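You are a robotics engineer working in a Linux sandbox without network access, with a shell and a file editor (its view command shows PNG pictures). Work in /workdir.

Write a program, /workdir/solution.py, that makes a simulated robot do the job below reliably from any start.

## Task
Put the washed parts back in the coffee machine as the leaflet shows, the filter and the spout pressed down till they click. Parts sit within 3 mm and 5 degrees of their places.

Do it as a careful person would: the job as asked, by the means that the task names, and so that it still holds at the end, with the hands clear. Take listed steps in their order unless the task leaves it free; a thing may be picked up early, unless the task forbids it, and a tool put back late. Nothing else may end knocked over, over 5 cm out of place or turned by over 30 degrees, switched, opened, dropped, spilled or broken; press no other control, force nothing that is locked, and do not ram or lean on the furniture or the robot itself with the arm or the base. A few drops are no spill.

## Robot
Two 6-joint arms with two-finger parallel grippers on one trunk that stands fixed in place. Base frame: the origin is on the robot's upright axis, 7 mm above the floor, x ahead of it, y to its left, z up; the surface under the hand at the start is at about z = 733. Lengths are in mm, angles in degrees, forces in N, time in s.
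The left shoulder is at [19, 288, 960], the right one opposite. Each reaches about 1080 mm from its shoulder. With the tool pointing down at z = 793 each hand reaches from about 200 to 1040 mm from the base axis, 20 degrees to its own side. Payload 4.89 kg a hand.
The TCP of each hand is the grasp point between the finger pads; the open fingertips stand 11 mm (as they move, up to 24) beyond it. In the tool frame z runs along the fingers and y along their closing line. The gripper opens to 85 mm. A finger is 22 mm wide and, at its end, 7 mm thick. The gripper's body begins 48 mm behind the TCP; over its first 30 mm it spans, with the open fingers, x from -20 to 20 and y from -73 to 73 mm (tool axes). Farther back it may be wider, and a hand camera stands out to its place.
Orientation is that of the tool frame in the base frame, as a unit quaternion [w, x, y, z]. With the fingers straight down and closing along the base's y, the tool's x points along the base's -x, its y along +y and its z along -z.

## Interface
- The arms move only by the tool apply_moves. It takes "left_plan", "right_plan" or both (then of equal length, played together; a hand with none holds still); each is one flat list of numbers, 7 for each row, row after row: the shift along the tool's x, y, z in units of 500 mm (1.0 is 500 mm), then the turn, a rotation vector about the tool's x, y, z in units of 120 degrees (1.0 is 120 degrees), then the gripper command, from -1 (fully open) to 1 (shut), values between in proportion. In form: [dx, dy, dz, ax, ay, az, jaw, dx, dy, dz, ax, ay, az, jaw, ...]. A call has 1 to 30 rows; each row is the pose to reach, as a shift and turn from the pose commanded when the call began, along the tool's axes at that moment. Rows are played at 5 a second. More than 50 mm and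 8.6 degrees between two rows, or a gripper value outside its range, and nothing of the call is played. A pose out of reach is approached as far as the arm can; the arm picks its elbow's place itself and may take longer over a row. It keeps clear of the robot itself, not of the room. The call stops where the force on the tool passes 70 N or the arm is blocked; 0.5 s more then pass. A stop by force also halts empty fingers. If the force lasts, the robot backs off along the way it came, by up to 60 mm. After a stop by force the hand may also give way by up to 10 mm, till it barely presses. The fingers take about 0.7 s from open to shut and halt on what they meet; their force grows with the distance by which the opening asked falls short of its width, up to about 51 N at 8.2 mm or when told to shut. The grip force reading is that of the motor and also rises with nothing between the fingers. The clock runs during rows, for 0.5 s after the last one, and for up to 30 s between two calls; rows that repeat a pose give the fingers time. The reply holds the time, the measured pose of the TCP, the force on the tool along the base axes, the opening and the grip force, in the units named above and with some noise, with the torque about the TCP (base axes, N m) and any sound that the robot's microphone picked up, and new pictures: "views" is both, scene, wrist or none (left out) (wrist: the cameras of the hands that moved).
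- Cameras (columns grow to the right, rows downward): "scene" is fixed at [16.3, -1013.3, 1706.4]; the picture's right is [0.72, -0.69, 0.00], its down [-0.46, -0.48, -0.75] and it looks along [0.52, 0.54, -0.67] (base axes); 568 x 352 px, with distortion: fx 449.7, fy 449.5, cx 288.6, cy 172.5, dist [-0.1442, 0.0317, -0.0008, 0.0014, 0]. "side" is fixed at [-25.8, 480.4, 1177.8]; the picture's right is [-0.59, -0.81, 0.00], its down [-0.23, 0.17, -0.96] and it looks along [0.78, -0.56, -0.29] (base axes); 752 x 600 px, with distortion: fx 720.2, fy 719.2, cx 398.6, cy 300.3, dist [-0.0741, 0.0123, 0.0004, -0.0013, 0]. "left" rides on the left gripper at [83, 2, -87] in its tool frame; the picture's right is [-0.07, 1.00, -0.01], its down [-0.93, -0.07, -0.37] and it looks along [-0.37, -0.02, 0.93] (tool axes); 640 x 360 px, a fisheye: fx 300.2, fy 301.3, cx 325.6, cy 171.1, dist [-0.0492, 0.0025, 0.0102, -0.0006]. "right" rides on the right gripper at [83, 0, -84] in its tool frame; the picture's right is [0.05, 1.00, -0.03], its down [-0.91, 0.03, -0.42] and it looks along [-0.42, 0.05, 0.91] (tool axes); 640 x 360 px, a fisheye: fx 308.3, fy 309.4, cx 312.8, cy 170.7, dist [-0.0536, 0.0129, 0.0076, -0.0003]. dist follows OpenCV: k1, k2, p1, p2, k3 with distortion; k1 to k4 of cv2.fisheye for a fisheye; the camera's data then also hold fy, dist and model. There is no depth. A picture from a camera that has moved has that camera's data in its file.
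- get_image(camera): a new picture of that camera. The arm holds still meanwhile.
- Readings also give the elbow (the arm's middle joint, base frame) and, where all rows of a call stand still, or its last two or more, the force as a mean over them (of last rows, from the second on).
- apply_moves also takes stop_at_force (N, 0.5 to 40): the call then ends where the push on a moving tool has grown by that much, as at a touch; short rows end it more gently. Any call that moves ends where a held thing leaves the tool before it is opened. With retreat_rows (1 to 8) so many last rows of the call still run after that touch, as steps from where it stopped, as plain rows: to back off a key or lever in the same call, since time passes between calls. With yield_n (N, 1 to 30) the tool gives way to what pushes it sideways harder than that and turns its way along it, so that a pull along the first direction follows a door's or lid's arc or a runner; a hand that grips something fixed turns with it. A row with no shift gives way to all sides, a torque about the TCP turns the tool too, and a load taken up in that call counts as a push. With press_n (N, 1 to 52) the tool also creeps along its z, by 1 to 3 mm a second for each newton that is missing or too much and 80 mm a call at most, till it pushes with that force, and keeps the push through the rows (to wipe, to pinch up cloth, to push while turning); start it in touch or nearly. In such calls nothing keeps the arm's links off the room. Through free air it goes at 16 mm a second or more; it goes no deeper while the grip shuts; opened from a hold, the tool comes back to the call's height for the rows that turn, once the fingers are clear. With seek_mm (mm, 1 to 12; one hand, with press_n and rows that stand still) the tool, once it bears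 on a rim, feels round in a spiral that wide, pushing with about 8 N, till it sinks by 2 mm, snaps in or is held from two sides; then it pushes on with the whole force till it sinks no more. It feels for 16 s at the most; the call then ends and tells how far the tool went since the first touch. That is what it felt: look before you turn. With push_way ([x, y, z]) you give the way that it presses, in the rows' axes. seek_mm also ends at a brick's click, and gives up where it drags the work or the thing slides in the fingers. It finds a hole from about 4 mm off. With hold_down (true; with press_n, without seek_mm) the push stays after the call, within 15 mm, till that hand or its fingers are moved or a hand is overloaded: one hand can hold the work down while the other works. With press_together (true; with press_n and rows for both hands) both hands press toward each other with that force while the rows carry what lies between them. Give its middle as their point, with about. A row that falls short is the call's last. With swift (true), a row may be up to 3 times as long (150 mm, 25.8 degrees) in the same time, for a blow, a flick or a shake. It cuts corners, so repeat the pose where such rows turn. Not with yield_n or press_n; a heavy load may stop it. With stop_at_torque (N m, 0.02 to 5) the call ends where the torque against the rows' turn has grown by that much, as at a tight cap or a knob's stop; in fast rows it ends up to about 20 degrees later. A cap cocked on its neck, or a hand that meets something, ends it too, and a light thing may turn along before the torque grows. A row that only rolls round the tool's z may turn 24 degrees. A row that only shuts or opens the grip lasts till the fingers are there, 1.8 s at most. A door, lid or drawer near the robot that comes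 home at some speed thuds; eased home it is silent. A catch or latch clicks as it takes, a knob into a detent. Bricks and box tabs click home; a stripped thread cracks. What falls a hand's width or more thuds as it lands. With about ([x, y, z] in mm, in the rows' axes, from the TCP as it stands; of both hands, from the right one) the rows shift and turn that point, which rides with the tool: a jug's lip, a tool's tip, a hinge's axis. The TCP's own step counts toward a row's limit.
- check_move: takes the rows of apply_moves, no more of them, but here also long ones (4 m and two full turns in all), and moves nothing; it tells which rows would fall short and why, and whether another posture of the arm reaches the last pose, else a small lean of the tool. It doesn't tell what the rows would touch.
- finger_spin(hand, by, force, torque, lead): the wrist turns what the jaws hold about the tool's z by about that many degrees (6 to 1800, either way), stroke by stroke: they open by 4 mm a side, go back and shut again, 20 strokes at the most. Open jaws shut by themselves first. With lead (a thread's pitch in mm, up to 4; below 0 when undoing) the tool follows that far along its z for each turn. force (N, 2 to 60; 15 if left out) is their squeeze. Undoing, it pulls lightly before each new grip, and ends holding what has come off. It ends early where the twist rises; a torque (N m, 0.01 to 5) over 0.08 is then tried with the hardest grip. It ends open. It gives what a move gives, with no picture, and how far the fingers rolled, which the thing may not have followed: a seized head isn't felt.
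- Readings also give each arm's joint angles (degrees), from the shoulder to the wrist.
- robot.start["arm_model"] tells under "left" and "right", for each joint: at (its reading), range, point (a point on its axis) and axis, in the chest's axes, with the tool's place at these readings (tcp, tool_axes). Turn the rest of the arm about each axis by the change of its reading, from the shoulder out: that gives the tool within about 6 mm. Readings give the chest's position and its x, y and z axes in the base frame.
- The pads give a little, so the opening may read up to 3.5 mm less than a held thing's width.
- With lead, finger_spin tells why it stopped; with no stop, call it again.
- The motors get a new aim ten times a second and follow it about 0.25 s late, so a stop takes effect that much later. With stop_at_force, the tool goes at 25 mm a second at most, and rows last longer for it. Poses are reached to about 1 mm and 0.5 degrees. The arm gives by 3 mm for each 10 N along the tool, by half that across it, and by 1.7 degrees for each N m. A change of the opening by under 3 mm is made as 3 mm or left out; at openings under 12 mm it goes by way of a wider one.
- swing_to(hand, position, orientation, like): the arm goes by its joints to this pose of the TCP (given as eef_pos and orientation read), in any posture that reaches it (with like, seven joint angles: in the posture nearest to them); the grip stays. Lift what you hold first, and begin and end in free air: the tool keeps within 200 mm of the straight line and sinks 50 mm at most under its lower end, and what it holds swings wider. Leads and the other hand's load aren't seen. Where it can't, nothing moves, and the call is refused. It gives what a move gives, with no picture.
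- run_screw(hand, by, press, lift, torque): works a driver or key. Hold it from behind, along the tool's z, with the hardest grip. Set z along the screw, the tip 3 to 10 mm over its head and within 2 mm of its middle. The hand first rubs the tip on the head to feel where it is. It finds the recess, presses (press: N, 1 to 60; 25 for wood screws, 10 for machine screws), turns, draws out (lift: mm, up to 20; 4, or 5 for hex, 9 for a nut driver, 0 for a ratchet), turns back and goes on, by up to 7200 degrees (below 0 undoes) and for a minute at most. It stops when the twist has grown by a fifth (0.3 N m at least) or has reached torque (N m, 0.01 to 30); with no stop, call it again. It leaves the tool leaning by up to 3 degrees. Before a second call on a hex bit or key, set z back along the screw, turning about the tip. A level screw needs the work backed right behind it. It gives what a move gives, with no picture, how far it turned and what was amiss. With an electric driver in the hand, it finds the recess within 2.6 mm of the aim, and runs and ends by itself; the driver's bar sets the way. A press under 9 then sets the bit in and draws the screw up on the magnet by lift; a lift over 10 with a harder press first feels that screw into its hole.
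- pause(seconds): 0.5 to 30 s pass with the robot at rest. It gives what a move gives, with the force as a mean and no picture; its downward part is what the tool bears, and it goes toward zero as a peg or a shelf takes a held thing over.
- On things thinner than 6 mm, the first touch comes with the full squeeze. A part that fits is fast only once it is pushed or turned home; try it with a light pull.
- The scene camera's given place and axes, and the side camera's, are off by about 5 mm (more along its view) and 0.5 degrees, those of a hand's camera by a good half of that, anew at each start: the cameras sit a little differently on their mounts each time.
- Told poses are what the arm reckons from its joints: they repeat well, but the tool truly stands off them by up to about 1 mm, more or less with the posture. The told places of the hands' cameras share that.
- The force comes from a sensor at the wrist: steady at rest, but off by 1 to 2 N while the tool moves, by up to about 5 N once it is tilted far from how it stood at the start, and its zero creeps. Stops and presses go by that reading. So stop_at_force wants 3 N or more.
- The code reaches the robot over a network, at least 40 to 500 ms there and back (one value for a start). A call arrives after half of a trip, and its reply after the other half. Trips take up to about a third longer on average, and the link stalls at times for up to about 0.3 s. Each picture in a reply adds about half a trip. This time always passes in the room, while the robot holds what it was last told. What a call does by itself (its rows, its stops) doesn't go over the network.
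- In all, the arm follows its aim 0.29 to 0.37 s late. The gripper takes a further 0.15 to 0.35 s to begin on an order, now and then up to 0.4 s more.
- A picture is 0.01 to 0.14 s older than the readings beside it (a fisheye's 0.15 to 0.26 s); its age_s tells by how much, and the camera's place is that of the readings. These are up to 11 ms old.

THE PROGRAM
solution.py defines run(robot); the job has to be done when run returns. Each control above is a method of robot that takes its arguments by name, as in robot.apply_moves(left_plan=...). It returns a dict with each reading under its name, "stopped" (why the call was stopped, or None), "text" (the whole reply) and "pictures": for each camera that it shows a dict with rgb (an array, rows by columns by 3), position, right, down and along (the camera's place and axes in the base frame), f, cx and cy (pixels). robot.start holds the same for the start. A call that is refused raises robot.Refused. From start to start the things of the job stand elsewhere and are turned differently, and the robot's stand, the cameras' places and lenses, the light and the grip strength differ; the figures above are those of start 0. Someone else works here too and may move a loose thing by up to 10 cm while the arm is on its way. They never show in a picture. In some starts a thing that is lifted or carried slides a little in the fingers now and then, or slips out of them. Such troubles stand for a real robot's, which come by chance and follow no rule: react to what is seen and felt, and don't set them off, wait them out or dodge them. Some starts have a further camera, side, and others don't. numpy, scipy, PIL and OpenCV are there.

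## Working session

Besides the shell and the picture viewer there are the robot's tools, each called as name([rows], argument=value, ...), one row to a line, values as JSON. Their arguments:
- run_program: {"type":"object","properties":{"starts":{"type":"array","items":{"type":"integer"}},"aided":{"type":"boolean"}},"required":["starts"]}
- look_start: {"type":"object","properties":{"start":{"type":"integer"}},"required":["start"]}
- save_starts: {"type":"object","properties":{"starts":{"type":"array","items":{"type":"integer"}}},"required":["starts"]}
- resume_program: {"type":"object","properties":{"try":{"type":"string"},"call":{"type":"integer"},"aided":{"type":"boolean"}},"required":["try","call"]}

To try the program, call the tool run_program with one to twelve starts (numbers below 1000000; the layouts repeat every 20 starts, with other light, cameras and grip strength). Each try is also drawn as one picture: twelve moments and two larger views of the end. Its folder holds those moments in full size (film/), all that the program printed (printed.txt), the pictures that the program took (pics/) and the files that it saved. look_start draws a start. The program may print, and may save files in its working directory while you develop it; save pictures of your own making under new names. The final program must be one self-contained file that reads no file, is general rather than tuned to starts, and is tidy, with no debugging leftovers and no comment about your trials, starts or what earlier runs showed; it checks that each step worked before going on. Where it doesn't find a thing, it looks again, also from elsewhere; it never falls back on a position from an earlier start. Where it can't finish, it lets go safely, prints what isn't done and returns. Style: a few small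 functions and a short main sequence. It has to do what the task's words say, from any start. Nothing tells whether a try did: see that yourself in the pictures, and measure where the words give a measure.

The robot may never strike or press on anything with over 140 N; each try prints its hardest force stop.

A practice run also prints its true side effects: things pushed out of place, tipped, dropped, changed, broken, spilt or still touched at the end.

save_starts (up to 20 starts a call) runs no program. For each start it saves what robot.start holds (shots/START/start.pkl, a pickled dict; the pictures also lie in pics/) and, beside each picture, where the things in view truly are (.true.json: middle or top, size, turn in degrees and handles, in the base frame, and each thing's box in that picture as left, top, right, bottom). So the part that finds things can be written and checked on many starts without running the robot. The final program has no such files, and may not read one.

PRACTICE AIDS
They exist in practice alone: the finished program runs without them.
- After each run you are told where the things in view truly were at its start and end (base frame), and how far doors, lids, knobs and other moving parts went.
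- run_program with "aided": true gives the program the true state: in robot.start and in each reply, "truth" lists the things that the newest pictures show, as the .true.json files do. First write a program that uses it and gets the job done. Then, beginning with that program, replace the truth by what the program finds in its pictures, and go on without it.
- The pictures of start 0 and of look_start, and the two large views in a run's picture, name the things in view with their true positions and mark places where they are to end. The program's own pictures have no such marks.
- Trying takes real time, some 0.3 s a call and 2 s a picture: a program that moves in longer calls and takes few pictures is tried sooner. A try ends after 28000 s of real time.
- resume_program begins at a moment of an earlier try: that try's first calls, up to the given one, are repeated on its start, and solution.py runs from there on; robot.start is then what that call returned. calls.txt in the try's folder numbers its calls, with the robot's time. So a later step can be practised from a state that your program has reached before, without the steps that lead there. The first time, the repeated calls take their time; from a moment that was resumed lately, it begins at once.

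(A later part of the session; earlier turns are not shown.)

run_program(starts=[102,103,110,112,113,116,217,218], aided=true)

```text
start 102: the program ran to its end; ended at 10 s after 3 calls; force stops 0; side effects: none; picture: runs/022_start102/film.png
truly, at the start (base frame, mm): capsule bin middle [666.0, 10.0, 783.0], turned 179.0 degrees; drip tray middle [678.0, -113.0, 760.0], turned 0.0 degrees; cup grid middle [807.0, -249.0, 757.0], turned 10.0 degrees; water tank middle [841.0, -362.0, 812.0], turned -79.0 degrees; tank lid middle [959.0, -193.0, 757.0], turned 70.0 degrees; milk frother jug middle [787.0, 303.0, 789.0], turned 164.0 degrees; frother whisk middle [704.0, 225.0, 782.0], turned -114.0 degrees; frother lid middle [954.0, 340.0, 764.0], turned 154.0 degrees; capsule holder middle [679.0, 338.0, 775.0], turned 147.0 degrees; water filter middle [694.0, 416.0, 766.0], turned -171.0 degrees; coffee spout middle [958.0, -342.0, 770.0], turned -161.0 degrees
truly, at the end (base frame, mm): capsule bin middle [666.0, 10.0, 783.0], turned 179.0 degrees; drip tray middle [678.0, -113.0, 760.0], turned 0.0 degrees; cup grid middle [807.0, -249.0, 757.0], turned 10.0 degrees; water tank middle [841.0, -362.0, 812.0], turned -79.0 degrees; tank lid middle [959.0, -193.0, 757.0], turned 70.0 degrees; milk frother jug middle [787.0, 303.0, 789.0], turned 164.0 degrees; frother whisk middle [704.0, 225.0, 782.0], turned -114.0 degrees; frother lid middle [954.0, 340.0, 764.0], turned 154.0 degrees; capsule holder middle [679.0, 338.0, 775.0], turned 147.0 degrees; water filter middle [694.0, 416.0, 766.0], turned -171.0 degrees; coffee spout middle [958.0, -342.0, 770.0], turned -161.0 degrees; blind roller middle [235.0, -735.0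, 777.0], turned -175.0 degrees; spring plug middle [489.0, -735.0, 775.0], turned -175.0 degrees; roller rest middle [235.0, -735.0, 755.0], turned -175.0 degrees; plug rest middle [490.0, -734.0, 757.0], turned 5.0 degrees

start 103: the program ran to its end; ended at 10 s after 3 calls; force stops 0; side effects: none; picture: runs/022_start103/film.png
truly, at the start (base frame, mm): capsule bin middle [648.0, -258.0, 765.0], turned 3.0 degrees; drip tray middle [715.0, -344.0, 742.0], turned -20.0 degrees; cup grid middle [701.0, -463.0, 738.0], turned 115.0 degrees; water tank middle [723.0, -568.0, 793.0], turned 139.0 degrees; tank lid middle [854.0, -395.0, 738.0], turned -105.0 degrees; milk frother jug middle [927.0, 173.0, 771.0], turned -143.0 degrees; frother whisk middle [1043.0, -110.0, 764.0], turned 165.0 degrees; frother lid middle [681.0, 12.0, 746.0], turned 71.0 degrees; capsule holder middle [859.0, 286.0, 757.0], turned -126.0 degrees; water filter middle [585.0, -385.0, 748.0], turned 161.0 degrees; coffee spout middle [855.0, 63.0, 752.0], turned 78.0 degrees
truly, at the end (base frame, mm): capsule bin middle [648.0, -258.0, 765.0], turned 3.0 degrees; drip tray middle [715.0, -344.0, 742.0], turned -20.0 degrees; cup grid middle [701.0, -463.0, 738.0], turned 115.0 degrees; water tank middle [723.0, -568.0, 793.0], turned 139.0 degrees; tank lid middle [854.0, -395.0, 738.0], turned -105.0 degrees; milk frother jug middle [927.0, 173.0, 771.0], turned -143.0 degrees; frother whisk middle [1043.0, -110.0, 764.0], turned 165.0 degrees; frother lid middle [681.0, 12.0, 746.0], turned 71.0 degrees; capsule holder middle [859.0, 286.0, 757.0], turned -126.0 degrees; water filter middle [585.0, -385.0, 748.0], turned 161.0 degrees; coffee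 spout middle [855.0, 63.0, 752.0], turned 78.0 degrees; spring plug middle [287.0, -828.0, 756.0], turned -147.0 degrees

start 110: the program ran to its end; ended at 10 s after 3 calls; force stops 0; side effects: none; picture: runs/022_start110/film.png
truly, at the start (base frame, mm): capsule bin middle [953.0, 271.0, 771.0], turned -109.0 degrees; drip tray middle [843.0, 330.0, 748.0], turned 85.0 degrees; cup grid middle [930.0, -323.0, 744.0], turned 94.0 degrees; water tank middle [741.0, -514.0, 799.0], turned 18.0 degrees; tank lid middle [802.0, -345.0, 744.0], turned 174.0 degrees; milk frother jug middle [871.0, 161.0, 777.0], turned 131.0 degrees; frother whisk middle [704.0, 315.0, 770.0], turned 47.0 degrees; frother lid middle [759.0, -201.0, 752.0], turned 120.0 degrees; capsule holder middle [642.0, 219.0, 763.0], turned 17.0 degrees; water filter middle [640.0, -227.0, 754.0], turned 59.0 degrees; coffee spout middle [679.0, 79.0, 758.0], turned 52.0 degrees; coffee machine middle [860.0, -59.0, 818.0], turned -78.0 degrees
truly, at the end (base frame, mm): capsule bin middle [953.0, 271.0, 771.0], turned -109.0 degrees; drip tray middle [843.0, 330.0, 748.0], turned 85.0 degrees; cup grid middle [930.0, -323.0, 744.0], turned 94.0 degrees; water tank middle [741.0, -514.0, 799.0], turned 18.0 degrees; tank lid middle [802.0, -345.0, 744.0], turned 174.0 degrees; milk frother jug middle [871.0, 161.0, 777.0], turned 131.0 degrees; frother whisk middle [704.0, 315.0, 770.0], turned 47.0 degrees; frother lid middle [759.0, -201.0, 752.0], turned 120.0 degrees; capsule holder middle [642.0, 219.0, 763.0], turned 17.0 degrees; water filter middle [640.0, -227.0, 754.0], turned 59.0 degrees; coffee spout middle [679.0, 79.0, 758.0], turned 52.0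 degrees; blind roller middle [219.0, -778.0, 765.0], turned -178.0 degrees; spring plug middle [473.0, -787.0, 762.0], turned -178.0 degrees; roller rest middle [219.0, -778.0, 742.0], turned -178.0 degrees

start 112: the program ran to its end; ended at 9 s after 3 calls; force stops 0; side effects: none; picture: runs/022_start112/film.png
truly, at the start (base frame, mm): capsule bin middle [751.0, 82.0, 766.0], turned -94.0 degrees; drip tray middle [648.0, -425.0, 743.0], turned 136.0 degrees; cup grid middle [712.0, -284.0, 740.0], turned 111.0 degrees; water tank middle [926.0, 108.0, 795.0], turned 96.0 degrees; tank lid middle [880.0, -350.0, 740.0], turned -54.0 degrees; milk frother jug middle [842.0, -610.0, 772.0], turned -131.0 degrees; frother whisk middle [914.0, 286.0, 765.0], turned 10.0 degrees; frother lid middle [780.0, 236.0, 747.0], turned -147.0 degrees; capsule holder middle [722.0, 312.0, 758.0], turned -179.0 degrees; water filter middle [782.0, -363.0, 749.0], turned 104.0 degrees; coffee spout middle [689.0, -96.0, 753.0], turned -10.0 degrees
truly, at the end (base frame, mm): capsule bin middle [751.0, 82.0, 766.0], turned -94.0 degrees; drip tray middle [648.0, -425.0, 743.0], turned 136.0 degrees; cup grid middle [712.0, -284.0, 740.0], turned 111.0 degrees; water tank middle [926.0, 108.0, 795.0], turned 96.0 degrees; tank lid middle [880.0, -350.0, 740.0], turned -54.0 degrees; milk frother jug middle [842.0, -610.0, 772.0], turned -131.0 degrees; frother whisk middle [914.0, 286.0, 765.0], turned 10.0 degrees; frother lid middle [780.0, 236.0, 747.0], turned -147.0 degrees; capsule holder middle [722.0, 312.0, 758.0], turned -179.0 degrees; water filter middle [782.0, -363.0, 749.0], turned 104.0 degrees; coffee spout middle [689.0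, -96.0, 753.0], turned -10.0 degrees; spring plug middle [371.0, -821.0, 758.0], turned 157.0 degrees; blind roller middle [131.0, -736.0, 760.0], turned 174.0 degrees; plug rest middle [371.0, -821.0, 740.0], turned -23.0 degrees

start 113: the program ran to its end; ended at 10 s after 3 calls; force stops 0; side effects: none; picture: runs/022_start113/film.png
truly, at the start (base frame, mm): capsule bin middle [714.0, 211.0, 766.0], turned 85.0 degrees; drip tray middle [879.0, -536.0, 743.0], turned -60.0 degrees; cup grid middle [874.0, -364.0, 739.0], turned 55.0 degrees; water tank middle [932.0, -265.0, 794.0], turned -68.0 degrees; tank lid middle [744.0, -298.0, 739.0], turned -49.0 degrees; milk frother jug middle [956.0, 367.0, 772.0], turned -129.0 degrees; frother whisk middle [738.0, 355.0, 765.0], turned -47.0 degrees; frother lid middle [823.0, 336.0, 747.0], turned 88.0 degrees; capsule holder middle [839.0, 241.0, 758.0], turned -41.0 degrees; water filter middle [761.0, -423.0, 749.0], turned -173.0 degrees; coffee spout middle [710.0, 80.0, 753.0], turned -81.0 degrees; orange tin lid middle [751.0, 517.0, 739.0], turned -112.0 degrees; blue tin lid middle [790.0, 593.0, 739.0], turned -72.0 degrees
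truly, at the end (base frame, mm): capsule bin middle [714.0, 211.0, 766.0], turned 85.0 degrees; drip tray middle [879.0, -536.0, 743.0], turned -60.0 degrees; cup grid middle [874.0, -364.0, 739.0], turned 55.0 degrees; water tank middle [932.0, -265.0, 794.0], turned -68.0 degrees; tank lid middle [744.0, -298.0, 739.0], turned -49.0 degrees; milk frother jug middle [956.0, 367.0, 772.0], turned -129.0 degrees; frother whisk middle [738.0, 355.0, 765.0], turned -47.0 degrees; frother lid middle [823.0, 336.0, 747.0], turned 88.0 degrees; capsule holder middle [839.0, 241.0, 758.0], turned -41.0 degrees; water filter middle [761.0, -423.0, 749.0], turned -173.0 degrees; coffee spout middle [710.0, 80.0, 753.0], turned -81.0 degrees; spring plug middle [431.0, -734.0, 757.0], turned 178.0 degrees; blind roller middle [178.0, -705.0, 759.0], turned 178.0 degrees; plug rest middle [431.0, -734.0, 739.0], turned -2.0 degrees; roller rest middle [178.0, -705.0, 737.0], turned 178.0 degrees

start 116: the program ran to its end; ended at 9 s after 3 calls; force stops 0; side effects: none; picture: runs/022_start116/film.png
truly, at the start (base frame, mm): capsule bin middle [745.0, 191.0, 770.0], turned -101.0 degrees; drip tray middle [730.0, -271.0, 747.0], turned 76.0 degrees; cup grid middle [890.0, 237.0, 744.0], turned 58.0 degrees; water tank middle [1018.0, 270.0, 799.0], turned -45.0 degrees; tank lid middle [825.0, -552.0, 744.0], turned 99.0 degrees; milk frother jug middle [857.0, -355.0, 776.0], turned -93.0 degrees; frother whisk middle [873.0, 152.0, 769.0], turned -69.0 degrees; frother lid middle [969.0, -408.0, 751.0], turned 148.0 degrees; capsule holder middle [760.0, 299.0, 762.0], turned -110.0 degrees; water filter middle [670.0, -402.0, 753.0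], turned -115.0 degrees; coffee spout middle [701.0, 35.0, 757.0], turned -176.0 degrees
truly, at the end (base frame, mm): capsule bin middle [745.0, 191.0, 770.0], turned -101.0 degrees; drip tray middle [730.0, -271.0, 747.0], turned 76.0 degrees; cup grid middle [890.0, 237.0, 744.0], turned 58.0 degrees; water tank middle [1018.0, 270.0, 799.0], turned -45.0 degrees; tank lid middle [825.0, -552.0, 744.0], turned 99.0 degrees; milk frother jug middle [857.0, -355.0, 776.0], turned -93.0 degrees; frother whisk middle [873.0, 152.0, 769.0], turned -69.0 degrees; frother lid middle [969.0, -408.0, 751.0], turned 148.0 degrees; capsule holder middle [760.0, 299.0, 762.0], turned -110.0 degrees; water filter middle [670.0, -402.0, 753.0], turned -115.0 degrees; coffee spout middle [701.0, 35.0, 757.0], turned -176.0 degrees; spring plug middle [403.0, -763.0, 762.0], turned 174.0 degrees; blind roller middle [153.0, -718.0, 764.0], turned 174.0 degrees; plug rest middle [403.0, -763.0, 744.0], turned -6.0 degrees; roller rest middle [153.0, -718.0, 742.0], turned 174.0 degrees

start 217: the program ran to its end; ended at 9 s after 3 calls; force stops 0; side effects: none; picture: runs/022_start217/film.png
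truly, at the start (base frame, mm): capsule bin middle [652.0, -28.0, 774.0], turned -67.0 degrees; drip tray middle [788.0, -341.0, 751.0], turned -157.0 degrees; cup grid middle [653.0, -300.0, 748.0], turned -35.0 degrees; water tank middle [940.0, -312.0, 803.0], turned 85.0 degrees; tank lid middle [899.0, -442.0, 748.0], turned 81.0 degrees; milk frother jug middle [1051.0, 128.0, 780.0], turned 169.0 degrees; frother whisk middle [769.0, 294.0, 773.0], turned -127.0 degrees; frother lid middle [868.0, 399.0, 755.0], turned 175.0 degrees; capsule holder middle [722.0, 328.0, 766.0], turned -112.0 degrees; water filter middle [813.0, -255.0, 757.0], turned -175.0 degrees; coffee spout middle [769.0, 173.0, 761.0], turned -36.0 degrees
truly, at the end (base frame, mm): capsule bin middle [652.0, -28.0, 774.0], turned -67.0 degrees; drip tray middle [788.0, -341.0, 751.0], turned -157.0 degrees; cup grid middle [653.0, -300.0, 748.0], turned -35.0 degrees; water tank middle [940.0, -312.0, 803.0], turned 85.0 degrees; tank lid middle [899.0, -442.0, 748.0], turned 81.0 degrees; milk frother jug middle [1051.0, 128.0, 780.0], turned 169.0 degrees; frother whisk middle [769.0, 294.0, 773.0], turned -127.0 degrees; frother lid middle [868.0, 399.0, 755.0], turned 175.0 degrees; capsule holder middle [722.0, 328.0, 766.0], turned -112.0 degrees; water filter middle [813.0, -255.0, 757.0], turned -175.0 degrees; coffee spout middle [769.0, 173.0, 761.0], turned -36.0 degrees; spring plug middle [394.0, -742.0, 766.0], turned 176.0 degrees; plug rest middle [395.0, -742.0, 748.0], turned -4.0 degrees; blind roller middle [143.0, -704.0, 768.0], turned 176.0 degrees; roller rest middle [143.0, -704.0, 746.0], turned 176.0 degrees

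start 218: the program ran to its end; ended at 11 s after 3 calls; force stops 0; side effects: none; picture: runs/022_start218/film.png
truly, at the start (base frame, mm): capsule bin middle [688.0, -20.0, 773.0], turned -68.0 degrees; drip tray middle [716.0, -351.0, 750.0], turned -5.0 degrees; cup grid middle [655.0, -143.0, 747.0], turned 14.0 degrees; water tank middle [888.0, -374.0, 802.0], turned -119.0 degrees; tank lid middle [668.0, -479.0, 747.0], turned 102.0 degrees; milk frother jug middle [708.0, 282.0, 779.0], turned -87.0 degrees; frother whisk middle [866.0, 214.0, 772.0], turned 73.0 degrees; frother lid middle [905.0, 70.0, 754.0], turned -111.0 degrees; capsule holder middle [993.0, 110.0, 765.0], turned 169.0 degrees; water filter middle [915.0, -516.0, 756.0], turned -100.0 degrees; coffee spout middle [699.0, 140.0, 760.0], turned 62.0 degrees; coffee machine middle [855.0, -129.0, 820.0], turned -113.0 degrees; orange tin lid middle [870.0, 391.0, 746.0], turned -120.0 degrees
truly, at the end (base frame, mm): capsule bin middle [688.0, -20.0, 773.0], turned -68.0 degrees; drip tray middle [716.0, -351.0, 750.0], turned -5.0 degrees; cup grid middle [655.0, -143.0, 747.0], turned 14.0 degrees; water tank middle [888.0, -374.0, 802.0], turned -119.0 degrees; tank lid middle [668.0, -479.0, 747.0], turned 102.0 degrees; milk frother jug middle [708.0, 282.0, 779.0], turned -87.0 degrees; frother whisk middle [866.0, 214.0, 772.0], turned 73.0 degrees; frother lid middle [905.0, 70.0, 754.0], turned -111.0 degrees; capsule holder middle [993.0, 110.0, 765.0], turned 169.0 degrees; water filter middle [915.0, -516.0, 756.0], turned -100.0 degrees; coffee spout middle [699.0, 140.0, 760.0], turned 62.0 degrees; spring plug middle [347.0, -780.0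, 765.0], turned 173.0 degrees; plug rest middle [347.0, -780.0, 747.0], turned -7.0 degrees; blind roller middle [98.0, -729.0, 767.0], turned 173.0 degrees
```

```bash
cd /workdir && ls runs | tail -12 && cat runs/022_start102/log.txt | tail -30; cat runs/022_start102/printed.txt | tail -30; wc -l src/*.py dev/*.py
```

```text
019_start8
019_start9
020_start11
021_start11
022_start102
022_start103
022_start110
022_start112
022_start113
022_start116
022_start217
022_start218
ses['machine']), 'counter %.1f' % c.counter, 'missing', set(SHAPES) - set(c.poses))
    ~~~~~~~^^^
  File "solution.py", line 1107, in survey
    views = find_machine(cell)
  File "solution.py", line 1060, in find_machine
    views = [cell.view(arm) for arm in cell.arms.values()]
             ~~~~~~~~~^^^^^
  File "solution.py", line 1372, in _v
    _pk.dump(dict(_state(c), pic=v.picture, hand=arm.hand, pose=v.pose, tools={h: (a.width, a.pose) for h, a in c.arms.items()}, truth=_st['truth'], who='/'.join(f.name for f in _tb.extract_stack()[-4:-1])), open(f'v{_st["n"]:04d}.pkl', 'wb'))
    ~~~~~~~~^^^^^^^^^^^^^^^^^^^^^^^^^^^^^^^^^^^^^^^^^^^^^^^^^^^^^^^^^^^^^^^^^^^^^^^^^^^^^^^^^^^^^^^^^^^^^^^^^^^^^^^^^^^^^^^^^^^^^^^^^^^^^^^^^^^^^^^^^^^^^^^^^^^^^^^^^^^^^^^^^^^^^^^^^^^^^^^^^^^^^^^^^^^^^^^^^^^^^^^^^^^^^^^^^^^^^^^^^^^^^^^^^^^^^^^
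AttributeError: Can't get local object '_run.<locals>.<lambda>'

calls 3 sim 10.1 real 6 in calls 6
   172 src/a_geometry.py
    76 src/b_parts.py
    84 src/c_kinematics.py
   219 src/d_vision.py
   311 src/e_planning.py
   163 src/f_robot.py
   119 src/g_finding.py
   157 src/h_handling.py
    49 src/i_main.py
   133 dev/base.py
    21 dev/cf.py
    18 dev/cl.py
    10 dev/cl2.py
    10 dev/d1.py
    16 dev/d2.py
    17 dev/d3.py
     9 dev/d4.py
    14 dev/d5.py
     8 dev/d6.py
    29 dev/d7.py
     9 dev/d8.py
    41 dev/dr.py
     9 dev/ds.py
    14 dev/e1.py
    28 dev/e2.py
    42 dev/e3.py
    45 dev/e4.py
    33 dev/e5.py
     7 dev/ed.py
    18 dev/fake.py
    24 dev/fl.py
    24 dev/fm.py
    31 dev/fp.py
   112 dev/geo.py
    54 dev/hooks.py
    27 dev/ins.py
    35 dev/off.py
    37 dev/p1.py
    16 dev/p2.py
    15 dev/p3.py
    14 dev/sl.py
     7 dev/stub.py
    10 dev/sv.py
    15 dev/t0.py
    14 dev/t1.py
    15 dev/tr.py
    11 dev/tr2.py
    10 dev/v3.py
    19 dev/v4.py
     4 dev/v5.py
    17 dev/v6.py
    13 dev/viz.py
    14 dev/x1.py
    11 dev/y1.py
    14 dev/zz.py
  2444 total
```

```bash
cd /workdir && cat build.sh && cat dev/hooks.py && cat dev/dr.py
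```

```text
#!/bin/bash
cd /workdir; cat src/*.py > solution.py
if [ "$1" != final ]; then cat dev/hooks.py >> solution.py; fi
if [ -n "$2" ]; then cat $2 >> solution.py; fi
python3 -m py_compile solution.py
# appended to development builds: logging only
import pickle as _pk, time as _tm, sys as _sys, traceback as _tb
np.set_printoptions(precision=1, suppress=True, linewidth=200)
_log = open('log.txt', 'w'); _print = print; _st = dict(n=0, k=0, t=0, truth={})
def print(*a, **k): _print(*a, **k, file=_log, flush=True)
_NAMES = dict(bin='capsule bin', tray='drip tray', grid='cup grid', tank='water tank', filter='water filter', tank_lid='tank lid', jug='milk frother jug', whisk='frother whisk', frother_lid='frother lid', holder='capsule holder', spout='coffee spout', machine='coffee machine')
class _Robot:
    def __init__(s, r): s.r, s.start, s.Refused = r, r.start, r.Refused; s.f = open('replies.txt', 'w')
    def apply_moves(s, **k):
        t0 = _tm.time(); r = s.r.apply_moves(**k); _st['k'] += _tm.time() - t0; _st['n'] += 1; _st['t'] = r['time']; h = 'left' if 'left_plan' in k else 'right'
        if r.get('truth'): _st['truth'] = {t['name']: t for t in r['truth']}
        who = '/'.join(f.name for f in _tb.extract_stack()[-5:-2])
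        extra = [l for l in r['text'].split('\n') if not l.startswith(('left_', 'right_', 'time', 'chest', 'left joints', 'right joints')) and 'joints allow' not in l]
        _print(_st['n'], r['time'], '(%.1f)' % (_tm.time() - t0), who, {a: b for a, b in k.items() if 'plan' not in a}, r[h + '_eef_pos'], 'F', r[h + '_contact_force'], 'w', r[h + '_grip_width'], 'elbow', r[h + '_joint angles'][3], *extra, file=s.f, flush=True)
        for l in extra:
            if 'heard' in l or 'left the tool' in l or 'its limit' in l: print(f' [#{_st["n"]} {l[:60]}]')
        return r
def _state(c): return dict(poses=dict(c.poses), counter=c.counter, footholds=c.footholds, border=c.border, other={k: v for k, v in vars(c).items() if k not in ('robot', 'arms')}, arms={h: {k: v for k, v in vars(a).items() if k not in ('robot', 'reply')} for h, a in c.arms.items()})
_view = Cell.view
def _v(c, arm):
    v = _view(c, arm)
    _pk.dump(dict(_state(c), pic=v.picture, hand=arm.hand, pose=v.pose, tools={h: (a.width, a.pose) for h, a in c.arms.items()}, truth=_st['truth'], who='/'.join(f.name for f in _tb.extract_stack()[-4:-1])), open(f'v{_st["n"]:04d}.pkl', 'wb'))
    return v
Cell.view = _v
_plan = plan
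def plan(c, n):
    _pk.dump(_state(c), open(f's{_st["n"]:04d}.pkl', 'wb')); r = _plan(c, n); h, g, a, b, last = r[:5]; tl = lambda T: round(np.degrees(np.arccos(np.clip(-(T @ g.pose)[2, 2], -1, 1))))
    print(f'#{_st["n"]} t{_st["t"]:.0f} {n} {h} w{g.width} tilt {tl(a)}>{tl(b)}', 'seat' if last is True else b[:3, 3].round()); return r
_search = search
def search(c, n, *p):
    k = _st['n']; _search(c, n, *p); print(f' search #{k}', n, c.middle(n), 'up', c.poses[n][2, :3], _err(n, c.poses[n]))
def _err(n, P):
    t = _st['truth'].get(_NAMES[n])
    if not t: return ''
    return f"ERR {(carry(P, SHAPES[n].centre)[0] - t['centre']) @ P[:3, :3]} tilt {np.degrees(np.arccos(np.clip(P[2, 2], -1, 1))):.0f}/{t['tilt']}"
_aim = aim
def aim(c, a):
    M = c.poses['machine']; h = _aim(c, a); _st['aim'] = f' #{_st["n"]} slid {(a.pose @ h - a.pose @ a.held)[2, 3]:.1f} M {untwist(inv(M) @ c.poses["machine"])[:2]} ' + _err(a.load, a.pose @ h); return h
_ease_in = ease_in
def ease_in(a, target, out, depth):
    n = _st['n']; r = _ease_in(a, target, out, depth); print(_st['aim'], 'in' if r else 'FAIL', 'SEEK' * ('first touch' in a.reply['text']), untwist(inv(target) @ a.pose @ a.held)[:3]); return r
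_sits = sits
def sits(c, n, V):
    r = _sits(c, n, V); S = SHAPES[n]; P = best_fit(S, c.goal(n), V, c.things(n), ASKEW)
    print(' sits' if r else ' ASKEW', np.array(c.misfit(n, P)), '%.2f' % likeness(S, P, V, c.things(n)), _err(n, c.goal(n))); return r
_survey = survey
def survey(c):
    _survey(c); print('survey', _err('machine', c.poses['machine']), 'counter %.1f' % c.counter, 'missing', set(SHAPES) - set(c.poses))
_run = run
def run(robot):
    t0 = _tm.time()
    try: _run(_Robot(robot))
    except Exception: print(_tb.format_exc()[-900:])
    print('calls', _st['n'], 'sim', _st['t'], 'real', round(_tm.time() - t0), 'in calls', round(_st['k']))
def _run(robot):
    """practice data: let parts go on their way, and take views of where they land"""
    import os
    k = int(os.getcwd().split('start')[-1]); rng = np.random.default_rng(k)
    c = Cell(robot); tools = []; vf = c.view_from
    c.view_from = lambda a, t: (tools.append((a, t)), vf(a, t))[1]
    survey(c); c.view_from = vf; tools = tools[-14:]
    LOW = ['bin', 'tray', 'grid', 'tank', 'jug']; low = k >= 200
    for n in (['jug', 'tank', *(['bin'], ['tray'], ['bin', 'tray', 'grid'])[k % 3]] if low else PARTS):
        try:
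            if (n in LOW and not low) or (low and k % 3 == 2 and n in ('bin', 'tray')):
                install(c, n); continue
            for _ in range(5):
                try:
                    h, g, a, b, last = plan(c, n); arm = c.arms[h]; pick(c, arm, n, g, a)
                    if last: break
                    set_down(c, arm, b)
                except Lost as e: search(c, n, e.place)
            S = SHAPES[n]
            try:
                arm.slide(LIFT @ arm.pose, force=20)
                balls = np.vstack([hand_balls(arm.width), np.pad(carry(arm.held, S.points[::3]), ((0, 0), (0, 1)))])
                P = [arm.pose]
                for leg in low_route(c, h, arm.pose, shift(c.poses['machine'][:3, :3] @ PARTS[n].entry) @ b @ inv(arm.held), balls, carry(arm.held, S.centre)[0]): P += rows_along([P[-1], *leg], 20, 7.5, 3)
                H = np.array([carry(T @ arm.held, S.points)[:, 2].min() - c.counter for T in P]); j = rng.choice(np.flatnonzero(H > (25 if low else 50)))
                arm.play(P[1:max(2, j - 1)]); arm.load = None; arm.opening = min(85, arm.width + 12); arm.play((P + P[-1:] * 3)[j - 1:j + 3])
                print(f'DROP #{_st["n"]}', n, 'h', H[j].round(), 'of', H.max().round())
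            except Lost: print(f'DROP #{_st["n"]}', n, 'real')
            place = carry(arm.pose @ arm.held, S.centre)[0]; arm.slide(shift(40 * Z) @ arm.pose @ shift(-20 * Z)); n0 = _st['n']; t = None
            for a, T in sorted(tools, key=lambda x: x[0] is not arm):
                vf(a, T); t = _st['truth'].get(_NAMES[n], t)
            n1 = _st['n']; print('  at', t and (carry(inv(c.poses['machine']), np.array(t['centre']))[0].round(), t['tilt']))
            if t and t['centre'][2] > 700:
                p = np.array(t['centre']) + rng.normal(size=3) * 8; c.poses[n] = shift(p - S.centre)
                list(c.look_round(c.arms['left' if p[1] > c.middle('machine')[1] else 'right'], p + 12 * np.array(list(product((-1, 1), repeat=3))), 190, 6, n))
                c.poses[n] = shift(np.array(t['centre'])) @ turn(Z, t['yaw']) @ turn(Y, t['tilt']) @ shift(-S.centre)
            _pk.dump((n, place, n0, n1, _st['n'], t), open(f'drop{n0:04d}.pkl', 'wb'))
        except Exception as e:
            print('SKIP', n, _tb.format_exc()[-300:])
            for arm in c.arms.values():
                if arm.load: arm.load = None; arm.grip(85)
```

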